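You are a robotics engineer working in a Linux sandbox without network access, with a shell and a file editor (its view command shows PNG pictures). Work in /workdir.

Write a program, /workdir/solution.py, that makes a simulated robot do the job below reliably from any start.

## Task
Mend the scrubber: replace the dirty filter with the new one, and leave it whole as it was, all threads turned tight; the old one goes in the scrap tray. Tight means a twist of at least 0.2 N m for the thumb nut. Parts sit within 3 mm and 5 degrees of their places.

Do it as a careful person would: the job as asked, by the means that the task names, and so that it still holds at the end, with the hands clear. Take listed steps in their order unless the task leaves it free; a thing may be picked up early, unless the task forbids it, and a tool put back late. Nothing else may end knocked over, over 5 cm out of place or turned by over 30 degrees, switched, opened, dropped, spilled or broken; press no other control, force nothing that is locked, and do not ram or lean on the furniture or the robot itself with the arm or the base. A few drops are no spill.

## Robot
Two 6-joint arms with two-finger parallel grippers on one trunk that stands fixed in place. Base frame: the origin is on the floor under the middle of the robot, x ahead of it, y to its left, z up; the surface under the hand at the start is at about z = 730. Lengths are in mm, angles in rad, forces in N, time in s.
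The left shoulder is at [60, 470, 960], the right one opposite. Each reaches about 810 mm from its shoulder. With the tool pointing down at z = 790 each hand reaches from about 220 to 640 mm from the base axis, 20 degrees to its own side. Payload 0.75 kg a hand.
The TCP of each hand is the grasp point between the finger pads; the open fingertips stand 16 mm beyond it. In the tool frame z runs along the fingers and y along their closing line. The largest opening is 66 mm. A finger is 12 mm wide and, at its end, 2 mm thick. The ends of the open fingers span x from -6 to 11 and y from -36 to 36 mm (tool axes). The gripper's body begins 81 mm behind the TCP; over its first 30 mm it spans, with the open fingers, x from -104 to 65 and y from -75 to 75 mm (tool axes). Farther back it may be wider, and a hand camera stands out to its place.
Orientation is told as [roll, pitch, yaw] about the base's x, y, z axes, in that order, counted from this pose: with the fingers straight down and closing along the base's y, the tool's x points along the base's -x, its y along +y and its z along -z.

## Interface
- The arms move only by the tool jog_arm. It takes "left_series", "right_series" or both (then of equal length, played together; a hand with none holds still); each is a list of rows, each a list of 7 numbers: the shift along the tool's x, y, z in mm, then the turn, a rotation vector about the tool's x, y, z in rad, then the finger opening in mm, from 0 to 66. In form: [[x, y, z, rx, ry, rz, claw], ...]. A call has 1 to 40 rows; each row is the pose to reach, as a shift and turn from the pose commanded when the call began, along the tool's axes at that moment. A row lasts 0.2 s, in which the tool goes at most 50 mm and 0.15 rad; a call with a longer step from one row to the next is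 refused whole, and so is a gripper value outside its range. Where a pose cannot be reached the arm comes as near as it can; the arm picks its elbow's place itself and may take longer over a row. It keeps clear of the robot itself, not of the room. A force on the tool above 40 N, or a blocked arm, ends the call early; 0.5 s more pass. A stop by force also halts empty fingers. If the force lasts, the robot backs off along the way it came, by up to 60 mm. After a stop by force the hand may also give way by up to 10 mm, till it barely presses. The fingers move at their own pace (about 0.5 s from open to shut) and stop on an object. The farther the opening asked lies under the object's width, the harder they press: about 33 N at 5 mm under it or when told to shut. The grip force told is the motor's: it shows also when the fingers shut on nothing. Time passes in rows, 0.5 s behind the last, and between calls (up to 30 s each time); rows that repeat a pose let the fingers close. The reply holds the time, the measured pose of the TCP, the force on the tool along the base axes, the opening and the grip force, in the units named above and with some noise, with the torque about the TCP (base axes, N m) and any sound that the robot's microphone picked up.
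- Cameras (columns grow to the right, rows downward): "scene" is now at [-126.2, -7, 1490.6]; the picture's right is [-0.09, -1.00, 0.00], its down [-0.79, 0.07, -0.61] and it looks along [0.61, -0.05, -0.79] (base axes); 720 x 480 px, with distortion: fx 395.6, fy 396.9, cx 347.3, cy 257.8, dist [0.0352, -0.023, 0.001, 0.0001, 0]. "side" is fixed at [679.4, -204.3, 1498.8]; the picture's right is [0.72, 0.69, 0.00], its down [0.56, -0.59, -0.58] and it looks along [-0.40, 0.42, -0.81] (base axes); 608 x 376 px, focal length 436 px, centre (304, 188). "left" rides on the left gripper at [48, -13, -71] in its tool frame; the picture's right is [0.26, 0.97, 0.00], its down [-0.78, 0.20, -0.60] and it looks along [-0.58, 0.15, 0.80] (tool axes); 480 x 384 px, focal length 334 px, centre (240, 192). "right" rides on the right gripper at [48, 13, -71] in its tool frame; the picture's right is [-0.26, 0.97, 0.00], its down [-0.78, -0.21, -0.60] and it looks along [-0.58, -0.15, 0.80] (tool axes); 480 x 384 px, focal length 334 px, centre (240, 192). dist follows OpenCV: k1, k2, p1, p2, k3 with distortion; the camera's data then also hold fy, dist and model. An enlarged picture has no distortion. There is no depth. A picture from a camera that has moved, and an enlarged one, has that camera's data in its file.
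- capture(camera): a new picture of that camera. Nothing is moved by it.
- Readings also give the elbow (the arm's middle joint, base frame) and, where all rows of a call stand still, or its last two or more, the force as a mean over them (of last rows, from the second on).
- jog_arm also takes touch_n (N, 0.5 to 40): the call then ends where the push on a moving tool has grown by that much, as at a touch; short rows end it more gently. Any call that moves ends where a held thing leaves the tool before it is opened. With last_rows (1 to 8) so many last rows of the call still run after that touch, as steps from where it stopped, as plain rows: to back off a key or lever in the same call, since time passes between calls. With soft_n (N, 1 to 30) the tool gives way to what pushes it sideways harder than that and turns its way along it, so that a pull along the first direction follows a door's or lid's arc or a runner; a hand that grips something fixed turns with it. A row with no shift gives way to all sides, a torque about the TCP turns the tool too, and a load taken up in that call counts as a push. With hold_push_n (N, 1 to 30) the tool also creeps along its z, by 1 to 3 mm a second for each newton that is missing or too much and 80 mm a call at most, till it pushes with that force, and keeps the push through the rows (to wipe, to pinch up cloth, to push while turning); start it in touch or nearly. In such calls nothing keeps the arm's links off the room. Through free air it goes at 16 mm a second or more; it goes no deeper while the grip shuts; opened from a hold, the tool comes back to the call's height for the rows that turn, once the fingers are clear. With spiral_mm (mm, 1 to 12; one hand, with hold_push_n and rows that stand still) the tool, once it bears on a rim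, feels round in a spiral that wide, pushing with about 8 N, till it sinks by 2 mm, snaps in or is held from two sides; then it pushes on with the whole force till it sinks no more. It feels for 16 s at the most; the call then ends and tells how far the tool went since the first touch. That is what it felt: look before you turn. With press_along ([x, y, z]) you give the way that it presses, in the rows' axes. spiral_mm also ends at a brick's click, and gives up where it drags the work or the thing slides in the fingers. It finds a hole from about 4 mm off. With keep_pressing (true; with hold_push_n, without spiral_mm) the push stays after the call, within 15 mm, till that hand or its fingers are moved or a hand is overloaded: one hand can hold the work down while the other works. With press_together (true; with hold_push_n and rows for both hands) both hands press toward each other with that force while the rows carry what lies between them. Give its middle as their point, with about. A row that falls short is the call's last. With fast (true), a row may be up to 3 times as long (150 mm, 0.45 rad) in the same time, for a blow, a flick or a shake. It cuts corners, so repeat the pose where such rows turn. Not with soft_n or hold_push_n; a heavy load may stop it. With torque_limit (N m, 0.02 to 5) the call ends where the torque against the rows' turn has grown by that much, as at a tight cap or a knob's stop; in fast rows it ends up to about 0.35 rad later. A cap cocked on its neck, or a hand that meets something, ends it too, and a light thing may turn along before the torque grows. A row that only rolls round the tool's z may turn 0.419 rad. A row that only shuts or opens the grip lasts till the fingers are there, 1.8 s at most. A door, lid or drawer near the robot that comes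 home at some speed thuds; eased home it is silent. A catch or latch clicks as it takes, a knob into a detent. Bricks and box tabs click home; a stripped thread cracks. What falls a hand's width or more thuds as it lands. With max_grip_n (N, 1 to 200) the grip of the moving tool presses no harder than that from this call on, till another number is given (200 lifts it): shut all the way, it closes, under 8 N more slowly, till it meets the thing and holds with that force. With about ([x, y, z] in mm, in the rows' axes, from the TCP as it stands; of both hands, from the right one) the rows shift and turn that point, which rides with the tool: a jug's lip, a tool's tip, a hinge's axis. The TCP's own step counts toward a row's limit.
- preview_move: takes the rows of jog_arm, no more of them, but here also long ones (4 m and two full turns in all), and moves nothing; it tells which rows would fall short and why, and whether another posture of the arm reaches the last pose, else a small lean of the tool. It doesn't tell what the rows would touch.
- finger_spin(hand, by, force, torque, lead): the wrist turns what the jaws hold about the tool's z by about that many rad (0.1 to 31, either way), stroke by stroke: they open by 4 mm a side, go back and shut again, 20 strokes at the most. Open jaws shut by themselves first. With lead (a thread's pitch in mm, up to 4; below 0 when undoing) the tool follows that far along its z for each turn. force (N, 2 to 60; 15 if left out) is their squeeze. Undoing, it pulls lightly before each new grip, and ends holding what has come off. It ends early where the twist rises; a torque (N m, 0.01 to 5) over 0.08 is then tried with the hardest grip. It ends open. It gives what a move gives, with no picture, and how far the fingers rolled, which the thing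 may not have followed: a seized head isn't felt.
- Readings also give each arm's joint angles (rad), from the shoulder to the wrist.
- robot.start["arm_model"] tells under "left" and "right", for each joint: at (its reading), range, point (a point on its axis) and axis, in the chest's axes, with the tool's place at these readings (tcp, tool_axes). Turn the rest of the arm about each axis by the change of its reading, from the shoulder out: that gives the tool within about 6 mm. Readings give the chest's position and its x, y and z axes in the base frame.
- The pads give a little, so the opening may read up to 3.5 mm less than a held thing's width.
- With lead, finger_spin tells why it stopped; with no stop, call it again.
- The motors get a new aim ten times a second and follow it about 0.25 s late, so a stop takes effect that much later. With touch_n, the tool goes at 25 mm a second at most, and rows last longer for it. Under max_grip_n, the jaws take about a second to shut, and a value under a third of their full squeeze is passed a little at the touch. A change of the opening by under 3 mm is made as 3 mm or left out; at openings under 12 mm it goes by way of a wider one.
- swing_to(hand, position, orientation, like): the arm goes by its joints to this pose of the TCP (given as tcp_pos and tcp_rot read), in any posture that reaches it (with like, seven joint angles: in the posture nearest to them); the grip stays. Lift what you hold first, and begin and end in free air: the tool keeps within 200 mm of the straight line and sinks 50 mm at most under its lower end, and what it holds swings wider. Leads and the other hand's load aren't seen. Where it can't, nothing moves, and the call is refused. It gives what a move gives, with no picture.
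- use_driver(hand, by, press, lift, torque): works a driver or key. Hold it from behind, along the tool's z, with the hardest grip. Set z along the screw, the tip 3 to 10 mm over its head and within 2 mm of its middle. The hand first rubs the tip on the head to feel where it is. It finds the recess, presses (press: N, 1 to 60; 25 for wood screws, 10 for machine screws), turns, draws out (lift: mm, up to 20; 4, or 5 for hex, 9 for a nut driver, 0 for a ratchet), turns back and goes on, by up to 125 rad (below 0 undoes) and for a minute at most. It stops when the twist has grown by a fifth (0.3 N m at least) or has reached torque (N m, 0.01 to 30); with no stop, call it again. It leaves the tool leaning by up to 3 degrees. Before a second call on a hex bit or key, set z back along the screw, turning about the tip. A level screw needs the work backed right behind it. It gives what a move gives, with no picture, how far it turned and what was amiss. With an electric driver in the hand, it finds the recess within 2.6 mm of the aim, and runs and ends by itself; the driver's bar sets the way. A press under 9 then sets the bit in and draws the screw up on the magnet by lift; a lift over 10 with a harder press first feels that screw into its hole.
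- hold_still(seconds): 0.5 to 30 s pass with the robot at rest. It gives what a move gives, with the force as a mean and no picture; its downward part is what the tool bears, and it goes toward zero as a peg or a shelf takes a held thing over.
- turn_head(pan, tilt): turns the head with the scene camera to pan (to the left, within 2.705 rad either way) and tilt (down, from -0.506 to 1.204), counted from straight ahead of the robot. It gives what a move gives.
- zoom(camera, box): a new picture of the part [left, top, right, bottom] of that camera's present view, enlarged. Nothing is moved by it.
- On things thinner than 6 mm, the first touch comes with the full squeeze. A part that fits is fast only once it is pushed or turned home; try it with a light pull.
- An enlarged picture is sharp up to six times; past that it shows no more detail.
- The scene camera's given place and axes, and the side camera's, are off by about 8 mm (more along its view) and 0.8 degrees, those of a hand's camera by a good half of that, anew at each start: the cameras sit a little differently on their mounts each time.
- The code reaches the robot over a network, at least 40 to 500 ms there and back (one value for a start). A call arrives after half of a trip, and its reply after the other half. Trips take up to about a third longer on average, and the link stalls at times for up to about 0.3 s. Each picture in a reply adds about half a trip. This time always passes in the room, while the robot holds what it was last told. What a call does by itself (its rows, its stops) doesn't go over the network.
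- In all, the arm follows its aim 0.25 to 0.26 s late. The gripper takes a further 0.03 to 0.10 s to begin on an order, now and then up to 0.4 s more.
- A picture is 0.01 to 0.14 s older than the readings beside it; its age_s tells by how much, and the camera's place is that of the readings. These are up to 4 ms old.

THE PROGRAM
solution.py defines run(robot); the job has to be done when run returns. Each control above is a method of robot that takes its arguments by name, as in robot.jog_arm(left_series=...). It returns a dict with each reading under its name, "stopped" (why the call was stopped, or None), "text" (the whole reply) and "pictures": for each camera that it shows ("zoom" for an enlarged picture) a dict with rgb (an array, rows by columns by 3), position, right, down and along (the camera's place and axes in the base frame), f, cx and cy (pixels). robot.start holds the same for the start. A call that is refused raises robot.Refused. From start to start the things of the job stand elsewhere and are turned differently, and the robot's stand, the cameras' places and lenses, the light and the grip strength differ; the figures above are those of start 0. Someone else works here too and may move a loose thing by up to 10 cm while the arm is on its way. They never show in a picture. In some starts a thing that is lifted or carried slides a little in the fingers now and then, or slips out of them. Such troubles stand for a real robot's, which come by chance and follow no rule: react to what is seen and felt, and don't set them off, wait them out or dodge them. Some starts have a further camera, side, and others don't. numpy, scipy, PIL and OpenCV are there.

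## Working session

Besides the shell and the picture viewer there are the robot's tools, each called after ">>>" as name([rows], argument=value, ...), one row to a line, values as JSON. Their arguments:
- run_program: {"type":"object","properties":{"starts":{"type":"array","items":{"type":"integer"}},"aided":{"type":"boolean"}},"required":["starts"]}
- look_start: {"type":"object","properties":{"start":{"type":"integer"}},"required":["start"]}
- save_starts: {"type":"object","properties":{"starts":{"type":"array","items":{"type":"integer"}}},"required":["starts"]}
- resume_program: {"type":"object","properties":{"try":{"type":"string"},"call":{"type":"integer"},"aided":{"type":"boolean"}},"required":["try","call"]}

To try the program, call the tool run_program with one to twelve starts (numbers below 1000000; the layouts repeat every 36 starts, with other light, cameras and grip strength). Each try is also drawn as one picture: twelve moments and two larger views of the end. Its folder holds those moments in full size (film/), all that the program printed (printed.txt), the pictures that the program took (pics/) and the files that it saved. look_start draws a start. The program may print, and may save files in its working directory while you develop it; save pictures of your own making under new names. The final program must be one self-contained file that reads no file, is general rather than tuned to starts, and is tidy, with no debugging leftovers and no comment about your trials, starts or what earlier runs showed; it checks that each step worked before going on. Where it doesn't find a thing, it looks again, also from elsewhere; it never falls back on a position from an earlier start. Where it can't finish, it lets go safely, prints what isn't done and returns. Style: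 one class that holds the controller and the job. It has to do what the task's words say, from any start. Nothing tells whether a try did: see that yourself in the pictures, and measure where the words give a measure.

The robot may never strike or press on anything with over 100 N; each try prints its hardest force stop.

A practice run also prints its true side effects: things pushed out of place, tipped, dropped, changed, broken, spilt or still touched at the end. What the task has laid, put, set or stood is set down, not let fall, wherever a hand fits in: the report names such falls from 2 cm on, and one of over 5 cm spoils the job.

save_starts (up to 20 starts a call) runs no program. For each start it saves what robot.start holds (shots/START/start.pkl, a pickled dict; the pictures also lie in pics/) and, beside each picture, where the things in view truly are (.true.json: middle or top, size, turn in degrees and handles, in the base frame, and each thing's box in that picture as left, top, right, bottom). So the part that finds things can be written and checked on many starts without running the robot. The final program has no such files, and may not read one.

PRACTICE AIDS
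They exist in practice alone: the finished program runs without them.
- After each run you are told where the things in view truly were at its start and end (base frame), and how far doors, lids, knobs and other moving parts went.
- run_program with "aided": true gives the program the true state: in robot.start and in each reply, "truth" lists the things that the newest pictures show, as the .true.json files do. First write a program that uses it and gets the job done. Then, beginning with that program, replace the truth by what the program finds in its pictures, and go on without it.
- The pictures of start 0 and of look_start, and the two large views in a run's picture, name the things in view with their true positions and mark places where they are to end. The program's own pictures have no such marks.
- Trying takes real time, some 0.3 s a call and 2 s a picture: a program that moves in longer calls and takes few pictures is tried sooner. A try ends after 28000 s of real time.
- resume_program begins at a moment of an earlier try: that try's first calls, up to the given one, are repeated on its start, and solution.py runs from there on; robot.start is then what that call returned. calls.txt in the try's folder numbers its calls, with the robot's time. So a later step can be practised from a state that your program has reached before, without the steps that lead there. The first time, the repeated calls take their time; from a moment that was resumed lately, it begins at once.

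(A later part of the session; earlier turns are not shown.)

>>> run_program(starts=[6,8,10,14,3,4,5,7,9,12,13,16], aided=true)

```text
start 6: the program ran to its end; ended at 441 s after 216 calls; force stops 0; side effects: none; picture: runs/034_start6/film.png
truly, at the start (base frame, mm): filter middle [337.0, -69.0, 748.0], turned 106.0 degrees; carbon cartridge middle [430.0, 35.0, 796.0], turned -90.0 degrees; scrubber fan middle [430.0, 35.0, 815.0], turned -90.0 degrees; thumb nut middle [430.0, 71.0, 829.0], turned -90.0 degrees; thumb nut middle [430.0, -1.0, 829.0], turned -90.0 degrees; dirty filter middle [430.0, 35.0, 776.0], turned -90.0 degrees; scrap top [450.0, 200.0, 743.0], turned -90.0 degrees; air scrubber base middle [430.0, 35.0, 785.0], turned -90.0 degrees; pump spray bottle middle [340.0, 317.0, 785.0], turned -90.0 degrees; air scrubber project board middle [495.0, 35.0, 737.0], turned -90.0 degrees; scrap tray middle [450.0, 200.0, 751.0], turned -90.0 degrees; adhesive cap middle [272.0, 315.0, 742.0], turned -90.0 degrees; bed adhesive stick middle [340.0, 383.0, 773.0], turned -90.0 degrees; round dusting brush middle [552.0, -265.0, 773.0], turned -90.0 degrees; cleaning caddy middle [375.0, -321.0, 747.0], turned -90.0 degrees; spray cap middle [272.0, 375.0, 743.0], turned -90.0 degrees
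truly, at the end (base frame, mm): filter middle [334.0, -65.0, 748.0], turned 106.0 degrees; carbon cartridge middle [428.0, 38.0, 796.0], turned -90.0 degrees; scrubber fan middle [428.0, 38.0, 815.0], turned -90.0 degrees; thumb nut middle [427.0, 74.0, 829.0], turned -90.0 degrees; thumb nut middle [428.0, 2.0, 829.0], turned -90.0 degrees; dirty filter middle [428.0, 38.0, 776.0], turned -90.0 degrees; scrap top [449.0, 203.0, 743.0], turned -90.0 degrees; air scrubber base middle [428.0, 38.0, 785.0], turned -90.0 degrees; air scrubber project board middle [493.0, 38.0, 737.0], turned -90.0 degrees; scrap tray middle [449.0, 203.0, 751.0], turned -90.0 degrees; scrubber leaflet middle [671.0, 37.0, 872.0], turned -90.0 degrees; cleaning caddy middle [375.0, -321.0, 747.0], turned -90.0 degrees; pump spray bottle middle [340.0, 317.0, 785.0], turned -90.0 degrees; fan lead plug middle [238.0, -539.0, 735.0], turned 180.0 degrees; switch lead plug middle [326.0, -547.0, 735.0], turned 180.0 degrees; motor lead plug middle [438.0, -507.0, 735.0], turned -90.0 degrees
216 The scrubber has its new filter, both nuts are tight and the dirty filter lies in the scrap tray.
216 t 441.0 cpu 15

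start 8: the program ran to its end; ended at 427 s after 205 calls; force stops 0; side effects: none; picture: runs/034_start8/film.png
truly, at the start (base frame, mm): filter middle [471.0, -112.0, 748.0], turned 108.0 degrees; carbon cartridge middle [380.0, 35.0, 796.0], turned -90.0 degrees; scrubber fan middle [380.0, 35.0, 815.0], turned -90.0 degrees; thumb nut middle [380.0, 71.0, 829.0], turned -90.0 degrees; thumb nut middle [380.0, -1.0, 829.0], turned -90.0 degrees; dirty filter middle [380.0, 35.0, 776.0], turned -90.0 degrees; scrap top [400.0, 200.0, 743.0], turned -90.0 degrees; air scrubber base middle [380.0, 35.0, 785.0], turned -90.0 degrees; round dusting brush middle [502.0, -265.0, 773.0], turned -90.0 degrees; air scrubber project board middle [445.0, 35.0, 737.0], turned -90.0 degrees; cleaning caddy middle [325.0, -321.0, 747.0], turned -90.0 degrees; pump spray bottle middle [290.0, 317.0, 785.0], turned -90.0 degrees; scrap tray middle [400.0, 200.0, 751.0], turned -90.0 degrees; scrubber leaflet middle [624.0, 35.0, 872.0], turned -90.0 degrees; adhesive cap middle [222.0, 315.0, 742.0], turned -90.0 degrees; bed adhesive stick middle [290.0, 383.0, 773.0], turned -90.0 degrees
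truly, at the end (base frame, mm): filter middle [470.0, -111.0, 748.0], turned 108.0 degrees; carbon cartridge middle [379.0, 36.0, 796.0], turned -90.0 degrees; scrubber fan middle [379.0, 36.0, 815.0], turned -90.0 degrees; thumb nut middle [379.0, 72.0, 829.0], turned -90.0 degrees; thumb nut middle [379.0, 0.0, 829.0], turned -90.0 degrees; dirty filter middle [379.0, 36.0, 776.0], turned -90.0 degrees; scrap top [399.0, 201.0, 743.0], turned -90.0 degrees; air scrubber base middle [379.0, 36.0, 785.0], turned -90.0 degrees; air scrubber project board middle [444.0, 36.0, 737.0], turned -90.0 degrees; scrap tray middle [399.0, 201.0, 751.0], turned -90.0 degrees; scrubber leaflet middle [623.0, 36.0, 872.0], turned -90.0 degrees; cleaning caddy middle [325.0, -321.0, 747.0], turned -90.0 degrees; pump spray bottle middle [290.0, 317.0, 785.0], turned -90.0 degrees; motor lead plug middle [388.0, -507.0, 735.0], turned -90.0 degrees; round dusting brush middle [502.0, -265.0, 773.0], turned -90.0 degrees; switch lead plug middle [276.0, -547.0, 735.0], turned 180.0 degrees
205 The scrubber has its new filter, both nuts are tight and the dirty filter lies in the scrap tray.
205 t 426.6 cpu 17

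start 10: the program ran to its end; ended at 404 s after 198 calls; force stops 0; side effects: none; picture: runs/034_start10/film.png
truly, at the start (base frame, mm): filter middle [491.0, -92.0, 748.0], turned -132.0 degrees; carbon cartridge middle [430.0, 35.0, 796.0], turned -90.0 degrees; scrubber fan middle [430.0, 35.0, 815.0], turned -90.0 degrees; thumb nut middle [430.0, 71.0, 829.0], turned -90.0 degrees; thumb nut middle [430.0, -1.0, 829.0], turned -90.0 degrees; dirty filter middle [430.0, 35.0, 776.0], turned -90.0 degrees; scrap top [450.0, 200.0, 743.0], turned -90.0 degrees; air scrubber base middle [430.0, 35.0, 785.0], turned -90.0 degrees; pump spray bottle middle [340.0, 317.0, 785.0], turned -90.0 degrees; air scrubber project board middle [495.0, 35.0, 737.0], turned -90.0 degrees; scrap tray middle [450.0, 200.0, 751.0], turned -90.0 degrees; adhesive cap middle [272.0, 315.0, 742.0], turned -90.0 degrees; round dusting brush middle [552.0, -265.0, 773.0], turned -90.0 degrees; cleaning caddy middle [375.0, -321.0, 747.0], turned -90.0 degrees; bed adhesive stick middle [340.0, 383.0, 773.0], turned -90.0 degrees; spray cap middle [272.0, 375.0, 743.0], turned -90.0 degrees
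truly, at the end (base frame, mm): filter middle [489.0, -90.0, 748.0], turned -133.0 degrees; carbon cartridge middle [429.0, 37.0, 796.0], turned -90.0 degrees; scrubber fan middle [429.0, 37.0, 815.0], turned -90.0 degrees; thumb nut middle [429.0, 73.0, 829.0], turned -90.0 degrees; thumb nut middle [429.0, 1.0, 829.0], turned -90.0 degrees; dirty filter middle [429.0, 37.0, 776.0], turned -90.0 degrees; scrap top [449.0, 202.0, 743.0], turned -90.0 degrees; air scrubber base middle [429.0, 37.0, 785.0], turned -90.0 degrees; air scrubber project board middle [494.0, 37.0, 737.0], turned -90.0 degrees; scrap tray middle [449.0, 202.0, 751.0], turned -90.0 degrees; scrubber leaflet middle [672.0, 36.0, 872.0], turned -90.0 degrees; cleaning caddy middle [375.0, -321.0, 747.0], turned -90.0 degrees; pump spray bottle middle [340.0, 317.0, 785.0], turned -90.0 degrees; fan lead plug middle [238.0, -539.0, 735.0], turned -180.0 degrees; switch lead plug middle [326.0, -547.0, 735.0], turned -180.0 degrees; motor lead plug middle [282.0, -563.0, 735.0], turned -180.0 degrees
198 The scrubber has its new filter, both nuts are tight and the dirty filter lies in the scrap tray.
198 t 403.2 cpu 16

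start 14: the program ran to its end; ended at 396 s after 199 calls; force stops 0; side effects: none; picture: runs/034_start14/film.png
truly, at the start (base frame, mm): filter middle [392.0, -82.0, 748.0], turned 4.0 degrees; carbon cartridge middle [430.0, 35.0, 796.0], turned -90.0 degrees; scrubber fan middle [430.0, 35.0, 815.0], turned -90.0 degrees; thumb nut middle [430.0, 71.0, 829.0], turned -90.0 degrees; thumb nut middle [430.0, -1.0, 829.0], turned -90.0 degrees; dirty filter middle [430.0, 35.0, 776.0], turned -90.0 degrees; scrap top [450.0, 200.0, 743.0], turned -90.0 degrees; air scrubber base middle [430.0, 35.0, 785.0], turned -90.0 degrees; cleaning caddy middle [375.0, -321.0, 747.0], turned -90.0 degrees; round dusting brush middle [552.0, -265.0, 773.0], turned -90.0 degrees; pump spray bottle middle [340.0, 317.0, 785.0], turned -90.0 degrees; air scrubber project board middle [495.0, 35.0, 737.0], turned -90.0 degrees; adhesive cap middle [272.0, 315.0, 742.0], turned -90.0 degrees; scrap tray middle [450.0, 200.0, 751.0], turned -90.0 degrees; bed adhesive stick middle [340.0, 383.0, 773.0], turned -90.0 degrees; spray cap middle [272.0, 375.0, 743.0], turned -90.0 degrees
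truly, at the end (base frame, mm): filter middle [391.0, -80.0, 748.0], turned 4.0 degrees; carbon cartridge middle [429.0, 36.0, 796.0], turned -90.0 degrees; scrubber fan middle [429.0, 36.0, 815.0], turned -90.0 degrees; thumb nut middle [429.0, 72.0, 829.0], turned -90.0 degrees; thumb nut middle [429.0, 0.0, 829.0], turned -90.0 degrees; dirty filter middle [429.0, 36.0, 776.0], turned -90.0 degrees; scrap top [450.0, 202.0, 743.0], turned -90.0 degrees; air scrubber base middle [429.0, 36.0, 785.0], turned -90.0 degrees; air scrubber project board middle [494.0, 36.0, 737.0], turned -90.0 degrees; scrap tray middle [450.0, 202.0, 751.0], turned -90.0 degrees; scrubber leaflet middle [673.0, 36.0, 872.0], turned -90.0 degrees; cleaning caddy middle [375.0, -321.0, 747.0], turned -90.0 degrees; pump spray bottle middle [340.0, 317.0, 785.0], turned -90.0 degrees; switch lead plug middle [326.0, -547.0, 735.0], turned 180.0 degrees; fan lead plug middle [238.0, -539.0, 735.0], turned 180.0 degrees; motor lead plug middle [438.0, -507.0, 735.0], turned -90.0 degrees
199 The scrubber has its new filter, both nuts are tight and the dirty filter lies in the scrap tray.
199 t 395.8 cpu 15

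start 3: the program ran to its end; ended at 431 s after 252 calls; force stops 0; side effects: none; picture: runs/034_start3/film.png
truly, at the start (base frame, mm): filter middle [490.0, -89.0, 748.0], turned 74.0 degrees; carbon cartridge middle [430.0, 35.0, 796.0], turned -90.0 degrees; scrubber fan middle [430.0, 35.0, 815.0], turned -90.0 degrees; thumb nut middle [430.0, 71.0, 829.0], turned -90.0 degrees; thumb nut middle [430.0, -1.0, 829.0], turned -90.0 degrees; dirty filter middle [430.0, 35.0, 776.0], turned -90.0 degrees; scrap top [450.0, 200.0, 743.0], turned -90.0 degrees; pump spray bottle middle [340.0, 317.0, 785.0], turned -90.0 degrees; scrap tray middle [450.0, 200.0, 751.0], turned -90.0 degrees; adhesive cap middle [272.0, 315.0, 742.0], turned -90.0 degrees; air scrubber base middle [430.0, 35.0, 785.0], turned -90.0 degrees; bed adhesive stick middle [340.0, 383.0, 773.0], turned -90.0 degrees; spray cap middle [272.0, 375.0, 743.0], turned -90.0 degrees; air scrubber project board middle [495.0, 35.0, 737.0], turned -90.0 degrees; cleaning caddy middle [375.0, -321.0, 747.0], turned -90.0 degrees; yellow cloth middle [479.0, 415.0, 756.0], its own corners [[490.0, 419.0, 735.0], [581.0, 361.0, 772.0], [542.0, 378.0, 764.0], [406.0, 457.0, 731.0]], 22% lying open
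truly, at the end (base frame, mm): filter middle [490.0, -89.0, 748.0], turned 74.0 degrees; carbon cartridge middle [430.0, 35.0, 796.0], turned -90.0 degrees; scrubber fan middle [430.0, 35.0, 815.0], turned -90.0 degrees; thumb nut middle [430.0, 71.0, 834.0], turned -65.0 degrees; thumb nut middle [430.0, -1.0, 829.0], turned -89.0 degrees; dirty filter middle [430.0, 35.0, 776.0], turned -90.0 degrees; scrap top [450.0, 200.0, 743.0], turned -90.0 degrees; air scrubber base middle [430.0, 35.0, 785.0], turned -90.0 degrees; air scrubber project board middle [495.0, 35.0, 737.0], turned -90.0 degrees; scrap tray middle [450.0, 200.0, 751.0], turned -90.0 degrees; scrubber leaflet middle [674.0, 35.0, 872.0], turned -90.0 degrees; pump spray bottle middle [340.0, 317.0, 785.0], turned -90.0 degrees; cleaning caddy middle [375.0, -321.0, 747.0], turned -90.0 degrees; adhesive cap middle [272.0, 315.0, 742.0], turned -90.0 degrees; switch lead plug middle [326.0, -547.0, 735.0], turned 180.0 degrees; fan lead plug middle [238.0, -539.0, 735.0], turned 180.0 degrees
252 The scrubber has its new filter, both nuts are tight and the dirty filter lies in the scrap tray.
252 t 430.4 cpu 63

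start 4: the program ran to its end; ended at 384 s after 234 calls; force stops 0; side effects: none; picture: runs/034_start4/film.png
truly, at the start (base frame, mm): filter middle [334.0, -81.0, 748.0], turned -158.0 degrees; carbon cartridge middle [430.0, 35.0, 796.0], turned -90.0 degrees; scrubber fan middle [430.0, 35.0, 815.0], turned -90.0 degrees; thumb nut middle [430.0, 71.0, 829.0], turned -90.0 degrees; thumb nut middle [430.0, -1.0, 829.0], turned -90.0 degrees; dirty filter middle [430.0, 35.0, 776.0], turned -90.0 degrees; scrap top [450.0, 200.0, 743.0], turned -90.0 degrees; pump spray bottle middle [340.0, 317.0, 785.0], turned -90.0 degrees; scrap tray middle [450.0, 200.0, 751.0], turned -90.0 degrees; bed adhesive stick middle [340.0, 383.0, 773.0], turned -90.0 degrees; adhesive cap middle [272.0, 315.0, 742.0], turned -90.0 degrees; air scrubber base middle [430.0, 35.0, 785.0], turned -90.0 degrees; spray cap middle [272.0, 375.0, 743.0], turned -90.0 degrees; yellow cloth middle [479.0, 415.0, 756.0], its own corners [[490.0, 419.0, 735.0], [581.0, 361.0, 772.0], [542.0, 378.0, 764.0], [405.0, 457.0, 731.0]], 22% lying open; air scrubber project board middle [495.0, 35.0, 737.0], turned -90.0 degrees; cleaning caddy middle [375.0, -321.0, 747.0], turned -90.0 degrees
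truly, at the end (base frame, mm): filter middle [334.0, -81.0, 748.0], turned -158.0 degrees; carbon cartridge middle [431.0, 35.0, 796.0], turned -90.0 degrees; scrubber fan middle [431.0, 35.0, 815.0], turned -90.0 degrees; thumb nut middle [431.0, 71.0, 834.0], turned -173.0 degrees; thumb nut middle [431.0, -1.0, 829.0], turned -90.0 degrees; dirty filter middle [431.0, 35.0, 776.0], turned -90.0 degrees; scrap top [450.0, 200.0, 743.0], turned -90.0 degrees; air scrubber base middle [431.0, 35.0, 785.0], turned -90.0 degrees; air scrubber project board middle [495.0, 35.0, 737.0], turned -90.0 degrees; scrap tray middle [450.0, 200.0, 751.0], turned -90.0 degrees; scrubber leaflet middle [674.0, 35.0, 872.0], turned -90.0 degrees; pump spray bottle middle [340.0, 317.0, 785.0], turned -90.0 degrees; cleaning caddy middle [375.0, -321.0, 747.0], turned -90.0 degrees; adhesive cap middle [272.0, 315.0, 742.0], turned -90.0 degrees; fan lead plug middle [238.0, -539.0, 735.0], turned -180.0 degrees; switch lead plug middle [326.0, -547.0, 735.0], turned -180.0 degrees
234 The scrubber has its new filter, both nuts are tight and the dirty filter lies in the scrap tray.
234 t 383.6 cpu 64

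start 5: the program ran to its end; ended at 421 s after 260 calls; force stops 0; side effects: none; picture: runs/034_start5/film.png
truly, at the start (base frame, mm): filter middle [348.0, -98.0, 748.0], turned 135.0 degrees; carbon cartridge middle [430.0, 35.0, 796.0], turned -90.0 degrees; scrubber fan middle [430.0, 35.0, 815.0], turned -90.0 degrees; thumb nut middle [430.0, 71.0, 829.0], turned -90.0 degrees; thumb nut middle [430.0, -1.0, 829.0], turned -90.0 degrees; dirty filter middle [430.0, 35.0, 776.0], turned -90.0 degrees; scrap top [450.0, 200.0, 743.0], turned -90.0 degrees; pump spray bottle middle [340.0, 317.0, 785.0], turned -90.0 degrees; scrap tray middle [450.0, 200.0, 751.0], turned -90.0 degrees; air scrubber base middle [430.0, 35.0, 785.0], turned -90.0 degrees; bed adhesive stick middle [340.0, 383.0, 773.0], turned -90.0 degrees; adhesive cap middle [272.0, 315.0, 742.0], turned -90.0 degrees; spray cap middle [272.0, 375.0, 743.0], turned -90.0 degrees; cleaning caddy middle [375.0, -321.0, 747.0], turned -90.0 degrees; air scrubber project board middle [495.0, 35.0, 737.0], turned -90.0 degrees; round dusting brush middle [552.0, -265.0, 773.0], turned -90.0 degrees
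truly, at the end (base frame, mm): filter middle [348.0, -98.0, 748.0], turned 135.0 degrees; carbon cartridge middle [430.0, 35.0, 796.0], turned -90.0 degrees; scrubber fan middle [430.0, 35.0, 815.0], turned -90.0 degrees; thumb nut middle [430.0, 71.0, 834.0], turned -138.0 degrees; thumb nut middle [430.0, -1.0, 829.0], turned -90.0 degrees; dirty filter middle [430.0, 35.0, 776.0], turned -90.0 degrees; scrap top [450.0, 200.0, 743.0], turned -90.0 degrees; air scrubber base middle [430.0, 35.0, 785.0], turned -90.0 degrees; air scrubber project board middle [495.0, 35.0, 737.0], turned -90.0 degrees; scrap tray middle [450.0, 200.0, 751.0], turned -90.0 degrees; scrubber leaflet middle [674.0, 35.0, 872.0], turned -90.0 degrees; pump spray bottle middle [340.0, 317.0, 785.0], turned -90.0 degrees; cleaning caddy middle [375.0, -321.0, 747.0], turned -90.0 degrees; adhesive cap middle [272.0, 315.0, 742.0], turned -90.0 degrees; fan lead plug middle [238.0, -539.0, 735.0], turned 180.0 degrees; switch lead plug middle [326.0, -547.0, 735.0], turned 180.0 degrees
260 The scrubber has its new filter, both nuts are tight and the dirty filter lies in the scrap tray.
260 t 421.1 cpu 76

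start 7: the program ran to its end; ended at 461 s after 257 calls; force stops 0; side effects: none; picture: runs/034_start7/film.png
truly, at the start (base frame, mm): filter middle [530.0, -10.0, 748.0], turned 97.0 degrees; carbon cartridge middle [430.0, 35.0, 796.0], turned -90.0 degrees; scrubber fan middle [430.0, 35.0, 815.0], turned -90.0 degrees; thumb nut middle [430.0, 71.0, 829.0], turned -90.0 degrees; thumb nut middle [430.0, -1.0, 829.0], turned -90.0 degrees; dirty filter middle [430.0, 35.0, 776.0], turned -90.0 degrees; scrap top [450.0, 200.0, 743.0], turned -90.0 degrees; pump spray bottle middle [340.0, 317.0, 785.0], turned -90.0 degrees; scrap tray middle [450.0, 200.0, 751.0], turned -90.0 degrees; bed adhesive stick middle [340.0, 383.0, 773.0], turned -90.0 degrees; adhesive cap middle [272.0, 315.0, 742.0], turned -90.0 degrees; air scrubber base middle [430.0, 35.0, 785.0], turned -90.0 degrees; spray cap middle [272.0, 375.0, 743.0], turned -90.0 degrees; cleaning caddy middle [375.0, -321.0, 747.0], turned -90.0 degrees; yellow cloth middle [479.0, 415.0, 756.0], its own corners [[490.0, 419.0, 735.0], [581.0, 361.0, 772.0], [542.0, 378.0, 764.0], [406.0, 457.0, 731.0]], 22% lying open; air scrubber project board middle [495.0, 35.0, 737.0], turned -90.0 degrees
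truly, at the end (base frame, mm): filter middle [530.0, -10.0, 748.0], turned 97.0 degrees; carbon cartridge middle [430.0, 35.0, 796.0], turned -90.0 degrees; scrubber fan middle [431.0, 35.0, 815.0], turned -90.0 degrees; thumb nut middle [431.0, 71.0, 834.0], turned -19.0 degrees; thumb nut middle [430.0, -1.0, 829.0], turned -89.0 degrees; dirty filter middle [430.0, 35.0, 776.0], turned -90.0 degrees; scrap top [450.0, 200.0, 743.0], turned -90.0 degrees; air scrubber base middle [430.0, 35.0, 785.0], turned -90.0 degrees; air scrubber project board middle [495.0, 35.0, 737.0], turned -90.0 degrees; scrap tray middle [450.0, 200.0, 751.0], turned -90.0 degrees; scrubber leaflet middle [674.0, 35.0, 872.0], turned -90.0 degrees; pump spray bottle middle [340.0, 317.0, 785.0], turned -90.0 degrees; cleaning caddy middle [375.0, -321.0, 747.0], turned -90.0 degrees; adhesive cap middle [272.0, 315.0, 742.0], turned -90.0 degrees; switch lead plug middle [326.0, -547.0, 735.0], turned 180.0 degrees; fan lead plug middle [238.0, -539.0, 735.0], turned 180.0 degrees
257 The scrubber has its new filter, both nuts are tight and the dirty filter lies in the scrap tray.
257 t 460.7 cpu 100

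start 9: the program ran to its end; ended at 544 s after 260 calls; force stops 0; side effects: none; picture: runs/034_start9/film.png
truly, at the start (base frame, mm): filter middle [429.0, -98.0, 748.0], turned -95.0 degrees; carbon cartridge middle [480.0, 85.0, 796.0], turned -90.0 degrees; scrubber fan middle [480.0, 85.0, 815.0], turned -90.0 degrees; thumb nut middle [480.0, 121.0, 829.0], turned -90.0 degrees; thumb nut middle [480.0, 49.0, 829.0], turned -90.0 degrees; dirty filter middle [480.0, 85.0, 776.0], turned -90.0 degrees; scrap top [500.0, 250.0, 743.0], turned -90.0 degrees; air scrubber base middle [480.0, 85.0, 785.0], turned -90.0 degrees; pump spray bottle middle [390.0, 367.0, 785.0], turned -90.0 degrees; cleaning caddy middle [425.0, -271.0, 747.0], turned -90.0 degrees; adhesive cap middle [322.0, 365.0, 742.0], turned -90.0 degrees; air scrubber project board middle [545.0, 85.0, 737.0], turned -90.0 degrees; round dusting brush middle [602.0, -215.0, 773.0], turned -90.0 degrees; scrap tray middle [500.0, 250.0, 751.0], turned -90.0 degrees; bed adhesive stick middle [390.0, 433.0, 773.0], turned -90.0 degrees; spray cap middle [322.0, 425.0, 743.0], turned -90.0 degrees
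truly, at the end (base frame, mm): filter middle [429.0, -98.0, 748.0], turned -95.0 degrees; carbon cartridge middle [480.0, 85.0, 796.0], turned -90.0 degrees; scrubber fan middle [480.0, 85.0, 815.0], turned -90.0 degrees; thumb nut middle [481.0, 121.0, 834.0], turned -12.0 degrees; thumb nut middle [480.0, 49.0, 829.0], turned -90.0 degrees; dirty filter middle [480.0, 85.0, 776.0], turned -90.0 degrees; scrap top [500.0, 250.0, 743.0], turned -90.0 degrees; air scrubber base middle [480.0, 85.0, 785.0], turned -90.0 degrees; air scrubber project board middle [545.0, 85.0, 737.0], turned -90.0 degrees; scrap tray middle [500.0, 250.0, 751.0], turned -90.0 degrees; scrubber leaflet middle [724.0, 85.0, 872.0], turned -90.0 degrees; pump spray bottle middle [390.0, 367.0, 785.0], turned -90.0 degrees; fan lead plug middle [288.0, -489.0, 735.0], turned 180.0 degrees; adhesive cap middle [322.0, 365.0, 742.0], turned -90.0 degrees; motor lead plug middle [332.0, -513.0, 735.0], turned 180.0 degrees; switch lead plug middle [376.0, -497.0, 735.0], turned 180.0 degrees
260 The scrubber has its new filter, both nuts are tight and the dirty filter lies in the scrap tray.
260 t 542.8 cpu 101

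start 12: the program ran to its end; ended at 503 s after 250 calls; force stops 0; side effects: none; picture: runs/034_start12/film.png
truly, at the start (base frame, mm): filter middle [327.0, -21.0, 748.0], turned -80.0 degrees; carbon cartridge middle [430.0, 35.0, 796.0], turned -90.0 degrees; scrubber fan middle [430.0, 35.0, 815.0], turned -90.0 degrees; thumb nut middle [430.0, 71.0, 829.0], turned -90.0 degrees; thumb nut middle [430.0, -1.0, 829.0], turned -90.0 degrees; dirty filter middle [430.0, 35.0, 776.0], turned -90.0 degrees; scrap top [450.0, 200.0, 743.0], turned -90.0 degrees; air scrubber base middle [430.0, 35.0, 785.0], turned -90.0 degrees; pump spray bottle middle [340.0, 317.0, 785.0], turned -90.0 degrees; bed adhesive stick middle [340.0, 383.0, 773.0], turned -90.0 degrees; air scrubber project board middle [495.0, 35.0, 737.0], turned -90.0 degrees; scrap tray middle [450.0, 200.0, 751.0], turned -90.0 degrees; cleaning caddy middle [375.0, -321.0, 747.0], turned -90.0 degrees; adhesive cap middle [272.0, 315.0, 742.0], turned -90.0 degrees; round dusting brush middle [552.0, -265.0, 773.0], turned -90.0 degrees; spray cap middle [272.0, 375.0, 743.0], turned -90.0 degrees
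truly, at the end (base frame, mm): filter middle [327.0, -21.0, 748.0], turned -80.0 degrees; carbon cartridge middle [431.0, 35.0, 796.0], turned -90.0 degrees; scrubber fan middle [431.0, 35.0, 815.0], turned -90.0 degrees; thumb nut middle [431.0, 71.0, 834.0], turned 166.0 degrees; thumb nut middle [431.0, -1.0, 829.0], turned -90.0 degrees; dirty filter middle [431.0, 35.0, 776.0], turned -90.0 degrees; scrap top [450.0, 200.0, 743.0], turned -90.0 degrees; air scrubber base middle [431.0, 35.0, 785.0], turned -90.0 degrees; air scrubber project board middle [495.0, 35.0, 737.0], turned -90.0 degrees; scrap tray middle [450.0, 200.0, 751.0], turned -90.0 degrees; scrubber leaflet middle [674.0, 35.0, 872.0], turned -90.0 degrees; pump spray bottle middle [340.0, 317.0, 785.0], turned -90.0 degrees; cleaning caddy middle [375.0, -321.0, 747.0], turned -90.0 degrees; adhesive cap middle [272.0, 315.0, 742.0], turned -90.0 degrees; fan lead plug middle [238.0, -539.0, 735.0], turned 180.0 degrees; switch lead plug middle [326.0, -547.0, 735.0], turned 180.0 degrees
250 The scrubber has its new filter, both nuts are tight and the dirty filter lies in the scrap tray.
250 t 501.9 cpu 92

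start 13: the program ran to its end; ended at 414 s after 235 calls; force stops 0; side effects: none; picture: runs/034_start13/film.png
truly, at the start (base frame, mm): filter middle [372.0, -93.0, 748.0], turned 30.0 degrees; carbon cartridge middle [430.0, 85.0, 796.0], turned -90.0 degrees; scrubber fan middle [430.0, 85.0, 815.0], turned -90.0 degrees; thumb nut middle [430.0, 121.0, 829.0], turned -90.0 degrees; thumb nut middle [430.0, 49.0, 829.0], turned -90.0 degrees; dirty filter middle [430.0, 85.0, 776.0], turned -90.0 degrees; scrap top [450.0, 250.0, 743.0], turned -90.0 degrees; pump spray bottle middle [340.0, 367.0, 785.0], turned -90.0 degrees; air scrubber base middle [430.0, 85.0, 785.0], turned -90.0 degrees; bed adhesive stick middle [340.0, 433.0, 773.0], turned -90.0 degrees; scrap tray middle [450.0, 250.0, 751.0], turned -90.0 degrees; adhesive cap middle [272.0, 365.0, 742.0], turned -90.0 degrees; spray cap middle [272.0, 425.0, 743.0], turned -90.0 degrees; air scrubber project board middle [495.0, 85.0, 737.0], turned -90.0 degrees; yellow cloth middle [478.0, 465.0, 756.0], its own corners [[490.0, 469.0, 735.0], [581.0, 411.0, 772.0], [542.0, 428.0, 764.0], [405.0, 507.0, 731.0]], 22% lying open; cleaning caddy middle [375.0, -271.0, 747.0], turned -90.0 degrees
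truly, at the end (base frame, mm): filter middle [372.0, -93.0, 748.0], turned 30.0 degrees; carbon cartridge middle [430.0, 86.0, 796.0], turned -90.0 degrees; scrubber fan middle [430.0, 85.0, 815.0], turned -90.0 degrees; thumb nut middle [430.0, 122.0, 834.0], turned -122.0 degrees; thumb nut middle [430.0, 50.0, 829.0], turned -90.0 degrees; dirty filter middle [430.0, 86.0, 776.0], turned -90.0 degrees; scrap top [450.0, 250.0, 743.0], turned -90.0 degrees; air scrubber base middle [430.0, 86.0, 785.0], turned -90.0 degrees; air scrubber project board middle [495.0, 85.0, 737.0], turned -90.0 degrees; scrap tray middle [450.0, 250.0, 751.0], turned -90.0 degrees; scrubber leaflet middle [674.0, 85.0, 872.0], turned -90.0 degrees; pump spray bottle middle [340.0, 367.0, 785.0], turned -90.0 degrees; cleaning caddy middle [375.0, -271.0, 747.0], turned -90.0 degrees; switch lead plug middle [326.0, -497.0, 735.0], turned -180.0 degrees; fan lead plug middle [238.0, -489.0, 735.0], turned -180.0 degrees; motor lead plug middle [282.0, -513.0, 735.0], turned -180.0 degrees
235 The scrubber has its new filter, both nuts are tight and the dirty filter lies in the scrap tray.
235 t 413.9 cpu 74

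start 16: the program ran to its end; ended at 408 s after 241 calls; force stops 0; side effects: none; picture: runs/034_start16/film.png
truly, at the start (base frame, mm): filter middle [417.0, -63.0, 748.0], turned 132.0 degrees; carbon cartridge middle [480.0, 85.0, 796.0], turned -90.0 degrees; scrubber fan middle [480.0, 85.0, 815.0], turned -90.0 degrees; thumb nut middle [480.0, 121.0, 829.0], turned -90.0 degrees; thumb nut middle [480.0, 49.0, 829.0], turned -90.0 degrees; dirty filter middle [480.0, 85.0, 776.0], turned -90.0 degrees; scrap top [500.0, 250.0, 743.0], turned -90.0 degrees; cleaning caddy middle [425.0, -271.0, 747.0], turned -90.0 degrees; air scrubber base middle [480.0, 85.0, 785.0], turned -90.0 degrees; pump spray bottle middle [390.0, 367.0, 785.0], turned -90.0 degrees; adhesive cap middle [322.0, 365.0, 742.0], turned -90.0 degrees; round dusting brush middle [602.0, -215.0, 773.0], turned -90.0 degrees; scrap tray middle [500.0, 250.0, 751.0], turned -90.0 degrees; air scrubber project board middle [545.0, 85.0, 737.0], turned -90.0 degrees; bed adhesive stick middle [390.0, 433.0, 773.0], turned -90.0 degrees; spray cap middle [322.0, 425.0, 743.0], turned -90.0 degrees
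truly, at the end (base frame, mm): filter middle [417.0, -63.0, 748.0], turned 132.0 degrees; carbon cartridge middle [480.0, 85.0, 796.0], turned -90.0 degrees; scrubber fan middle [480.0, 85.0, 815.0], turned -90.0 degrees; thumb nut middle [480.0, 121.0, 834.0], turned -146.0 degrees; thumb nut middle [480.0, 49.0, 829.0], turned -90.0 degrees; dirty filter middle [480.0, 85.0, 776.0], turned -90.0 degrees; scrap top [500.0, 250.0, 743.0], turned -90.0 degrees; air scrubber base middle [480.0, 85.0, 785.0], turned -90.0 degrees; air scrubber project board middle [545.0, 85.0, 737.0], turned -90.0 degrees; scrap tray middle [500.0, 250.0, 751.0], turned -90.0 degrees; scrubber leaflet middle [724.0, 85.0, 872.0], turned -90.0 degrees; pump spray bottle middle [390.0, 367.0, 785.0], turned -90.0 degrees; fan lead plug middle [288.0, -489.0, 735.0], turned 180.0 degrees; motor lead plug middle [332.0, -513.0, 735.0], turned 180.0 degrees; cleaning caddy middle [425.0, -271.0, 747.0], turned -90.0 degrees; switch lead plug middle [376.0, -497.0, 735.0], turned 180.0 degrees
241 The scrubber has its new filter, both nuts are tight and the dirty filter lies in the scrap tray.
241 t 407.8 cpu 79
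```

```bash
cd /workdir/dev; mkdir -p v11; cp see.py cat.py ctl.py eye.py job.py devmain.py v11/; cat mk.sh; wc -l see.py cat.py ctl.py eye.py job.py devmain.py m.py; cat devmain.py
```

```text
#!/bin/bash
cd /workdir/dev; cat see.py cat.py ctl.py eye.py job.py > lib.py; cat lib.py devmain.py $1 > ../solution.py; python -c "import ast;ast.parse(open('../solution.py').read())"
  289 see.py
   98 cat.py
  318 ctl.py
  335 eye.py
  582 job.py
  111 devmain.py
    1 m.py
 1734 total


import pickle, os, time, traceback
np.set_printoptions(precision=1, suppress=True, linewidth=200)
NAMES = {'air scrubber base': 'base', 'scrap tray': 'tray', 'scrubber fan': 'fan', 'carbon cartridge': 'cart', 'dirty filter': 'old', 'filter': 'new', 'thumb nut': 'nut'}
LOG, TRUTH, COUNT, LASTFIT, SHOWN, LINES = [], {}, [0], [None, 0], {}, []
def surprise(error, weight):
    LASTFIT[1] = error @ weight @ error; return LASTFIT[1]
_locate, _print = locate, print
def print(*a): LINES.append('>>> ' + ' '.join(map(str, a))); _print('%d' % COUNT[0], *a)
def locate(picture, guess, shape, spread, *a):
    fit = _locate(picture, guess, shape, spread, *a)
    LASTFIT[0] = fit; fit.off = misfit(inv(guess) @ fit.pose, np.eye(4)) * [1, 1, 1, 57.3, 57.3, 57.3]; fit.id = len([1 for l in LOG if l[0] == 'fit'])
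    LOG.append(('fit', dict(fit=vars(fit), guess=guess, shape=shape, spread=spread, call=COUNT[0], pic={k: (np.packbits(v) if k == 'mask' else v) for k, v in picture.items() if k not in ('soft', 'field', 'rgb')}), {}))
    return fit
def fs():
    f = LASTFIT[0]; return '#%d %.2f %s' % (f.id, f.share, f.off)
def ps(p): return '%s y%.0f t%.1f' % (p[:3, 3], np.degrees(yaw_of(p)), np.degrees(tilt_of(p)))
D = [1, 1, 1, 57.3, 57.3, 57.3]
PATCH, FAIL = '', []
class Dev(Job):
    depth = 0
    def say(self, *a): LINES.append(' '.join(map(str, ('%d t%.0f' % (COUNT[0], self.reply['time']), *a))))
    def call(self, name, **arguments):
        reply = super().call(name, **arguments); COUNT[0] += 1
        LOG.append((name, arguments, {k: v for k, v in reply.items() if k != 'pictures'}))
        if reply.get('stopped'): self.say('STOP', reply['stopped'].replace('stopped in ', '').replace('the force on the tool changed by as much as was asked', 'touch').split('; the commanded')[0][:150])
        for w in ('thud', 'crack', 'click'):
            if w in reply.get('text', ''): self.say('SOUND', w)
        if reply.get('truth'): self.truths(reply['truth'])
        if self.reply['time'] > CAP: raise SystemError('cap')
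        return reply
    def truths(self, truth):
        out = []
        for n, short in NAMES.items():
            now = [(*map(int, t['centre']), int(t['yaw']), int(t['tilt'])) for t in truth if t['name'] == n]
            new = [v for v in now if not any(abs(np.subtract(v, w)).max() <= 1 for w in SHOWN.get(n, []))]
            if new: out.append('%s %s' % (short, ' '.join(','.join(map(str, v)) for v in new))); SHOWN[n] = now if len(now) > 1 or short != 'nut' else (SHOWN.get(n, []) + now)[-2:]
        if out: self.say('   TRUE', '; '.join(out))
    def sight(self, arm, *a, **k):
        r = super().sight(arm, *a, **k)
        self.say('sight', arm.hand, r, fs(), 's%.0f' % LASTFIT[1], self.state[24:27], '%.1f' % np.degrees(self.state[27]), np.round(self.bias(arm) * 1e3).astype(int), (inv(self.on_stack()) @ self.load_pose(arm))[:3, 3] if arm.load else ''); return r
    def look(self, arm, thing, *a, **k):
        r = super().look(arm, thing, *a, **k); self.say('look', arm.hand, thing.name, r, fs(), ps(thing.pose)); return r
    def check_hold(self, arm, *a, **k):
        r = super().check_hold(arm, *a, **k); off = self.hold_for(arm.load) @ arm.held
        self.say('hold', arm.load.name, r, fs(), misfit(off, np.eye(4)) * D); return r
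    def nut_rise(self, nut):
        r = super().nut_rise(nut); self.say('rise', r if r is None else round(r, 2), 'exp %.2f' % nut.rise, fs()); return r
    def spots(self, picture, thing, *a):
        r = super().spots(picture, thing, *a); self.say('spots', thing.name, '; '.join('%.2f %s' % (s.merit, ps(s.pose)) for s in r)); return r
    def search_fan(self, nut):
        global locate
        keep, locate = locate, _locate
        try: r = super().search_fan(nut)
        finally: locate = keep
        self.say('search_fan', r, nut.stud, nut.rise, '' if nut.pose is None else ps(nut.pose @ shift(z=6.5))); return r
    def reseat(self, pose):
        self.say('RESEAT', ps(pose)); super().reseat(pose); self.say('RESEATED')
    def plan_grasp(self, thing):
        r = super().plan_grasp(thing); self.say('plan', thing.name, r[0].hand, r[1], r[2][:3, 3], ps(thing.pose)); return r
    def free_place(self, arm, *a):
        r = super().free_place(arm, *a); self.say('place', arm.load.name, ps(r)); return r
    def settle(self, arm, goal, *a, **k):
        n = COUNT[0]; self.depth += 1
        try: r = super().settle(arm, goal, *a, **k)
        finally: self.depth -= 1
        if COUNT[0] > n: self.say('settle', COUNT[0] - n, r, misfit(goal, self.tool(arm)) * D)
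        return r
    def move(self, arm, *goals, **k):
        r = super().move(arm, *goals, **k)
        if not self.depth and k.get('pace', 22) < 7: self.say('move', 'press' * k.get('pressing', 0), self.tool(arm)[:3, 3], misfit(goals[-1], self.tool(arm)) * D, self.read(arm, 'wrist_force'))
        return r
    def lift(self, arm, z, up=1):
        n = COUNT[0]; super().lift(arm, z, up); self.say('lift', COUNT[0] - n, '%.1f' % (self.tool(arm)[2, 3] - z))
    def wrench(self, nut):
        r = super().wrench(nut); self.say('wrench %.3f' % r); return r
    def dab(self, arm, goal, *a):
        super().dab(arm, goal, *a); self.say('dab', misfit(goal, self.tool(arm)) * D, self.read(arm, 'wrist_force'), 'h %.1f' % self.height_on_studs(arm) if arm.load else '')
    def play_rows(self, arm, aims, **k):
        r = super().play_rows(arm, aims, **k)
        if all(abs(a[:3, 3]).max() < 1e-9 for a in aims) and arm.gap < 20: self.say('roll', 'J7 %.3f' % arm.q[5], 'gap', self.read(arm, 'finger_gap'), self.read(arm, 'grasp_force'), 'F', self.read(arm, 'wrist_force'), 'M', self.read(arm, 'moment')[2], self.tool(arm)[:3, 3])
        return r
    def give_up(self):
        print(traceback.format_exc())
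        if self.reply['time'] < CAP: super().give_up()
    def steps(self):
        out = []
        for i, (name, step) in list(enumerate(super().steps()))[FIRST:LAST + 1]:
            def wrapped_step(i=i, name=name, step=step):
                self.say('=====', i, name)
                pickle.dump((COUNT[0], {k: v for k, v in vars(self).items() if k != 'robot'}), open('ck_%d_%d.pkl' % (i, COUNT[0]), 'wb'))
                if FAIL: FAIL.pop(); raise InterruptedError('test')
                return step()
            out.append((name, wrapped_step))
        return out
def run(robot):
    if RESUME:
        j = Dev.__new__(Dev); COUNT[0], d = pickle.load(open(RESUME, 'rb')); vars(j).update(d); j.robot = robot
        if abs(robot.start['time'] - j.reply['time']) > 1.5:
            j.reply = robot.start
            for a in j.arms:
                a.q = np.array(j.read(a, 'joint angles'))[JOINTS]; a.aim = a.q.copy()
        exec(PATCH)
    else:
        j = Dev(robot); j.truths(robot.start.get('truth', []))
    try: j.run()
    except Exception: print(traceback.format_exc())
    finally:
        print('t', j.reply['time'], 'cpu %.0f' % time.process_time())
        pickle.dump(LOG, open('log.pkl', 'wb')); open('trace.txt', 'w').write('\n'.join(LINES) + '\n')
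```

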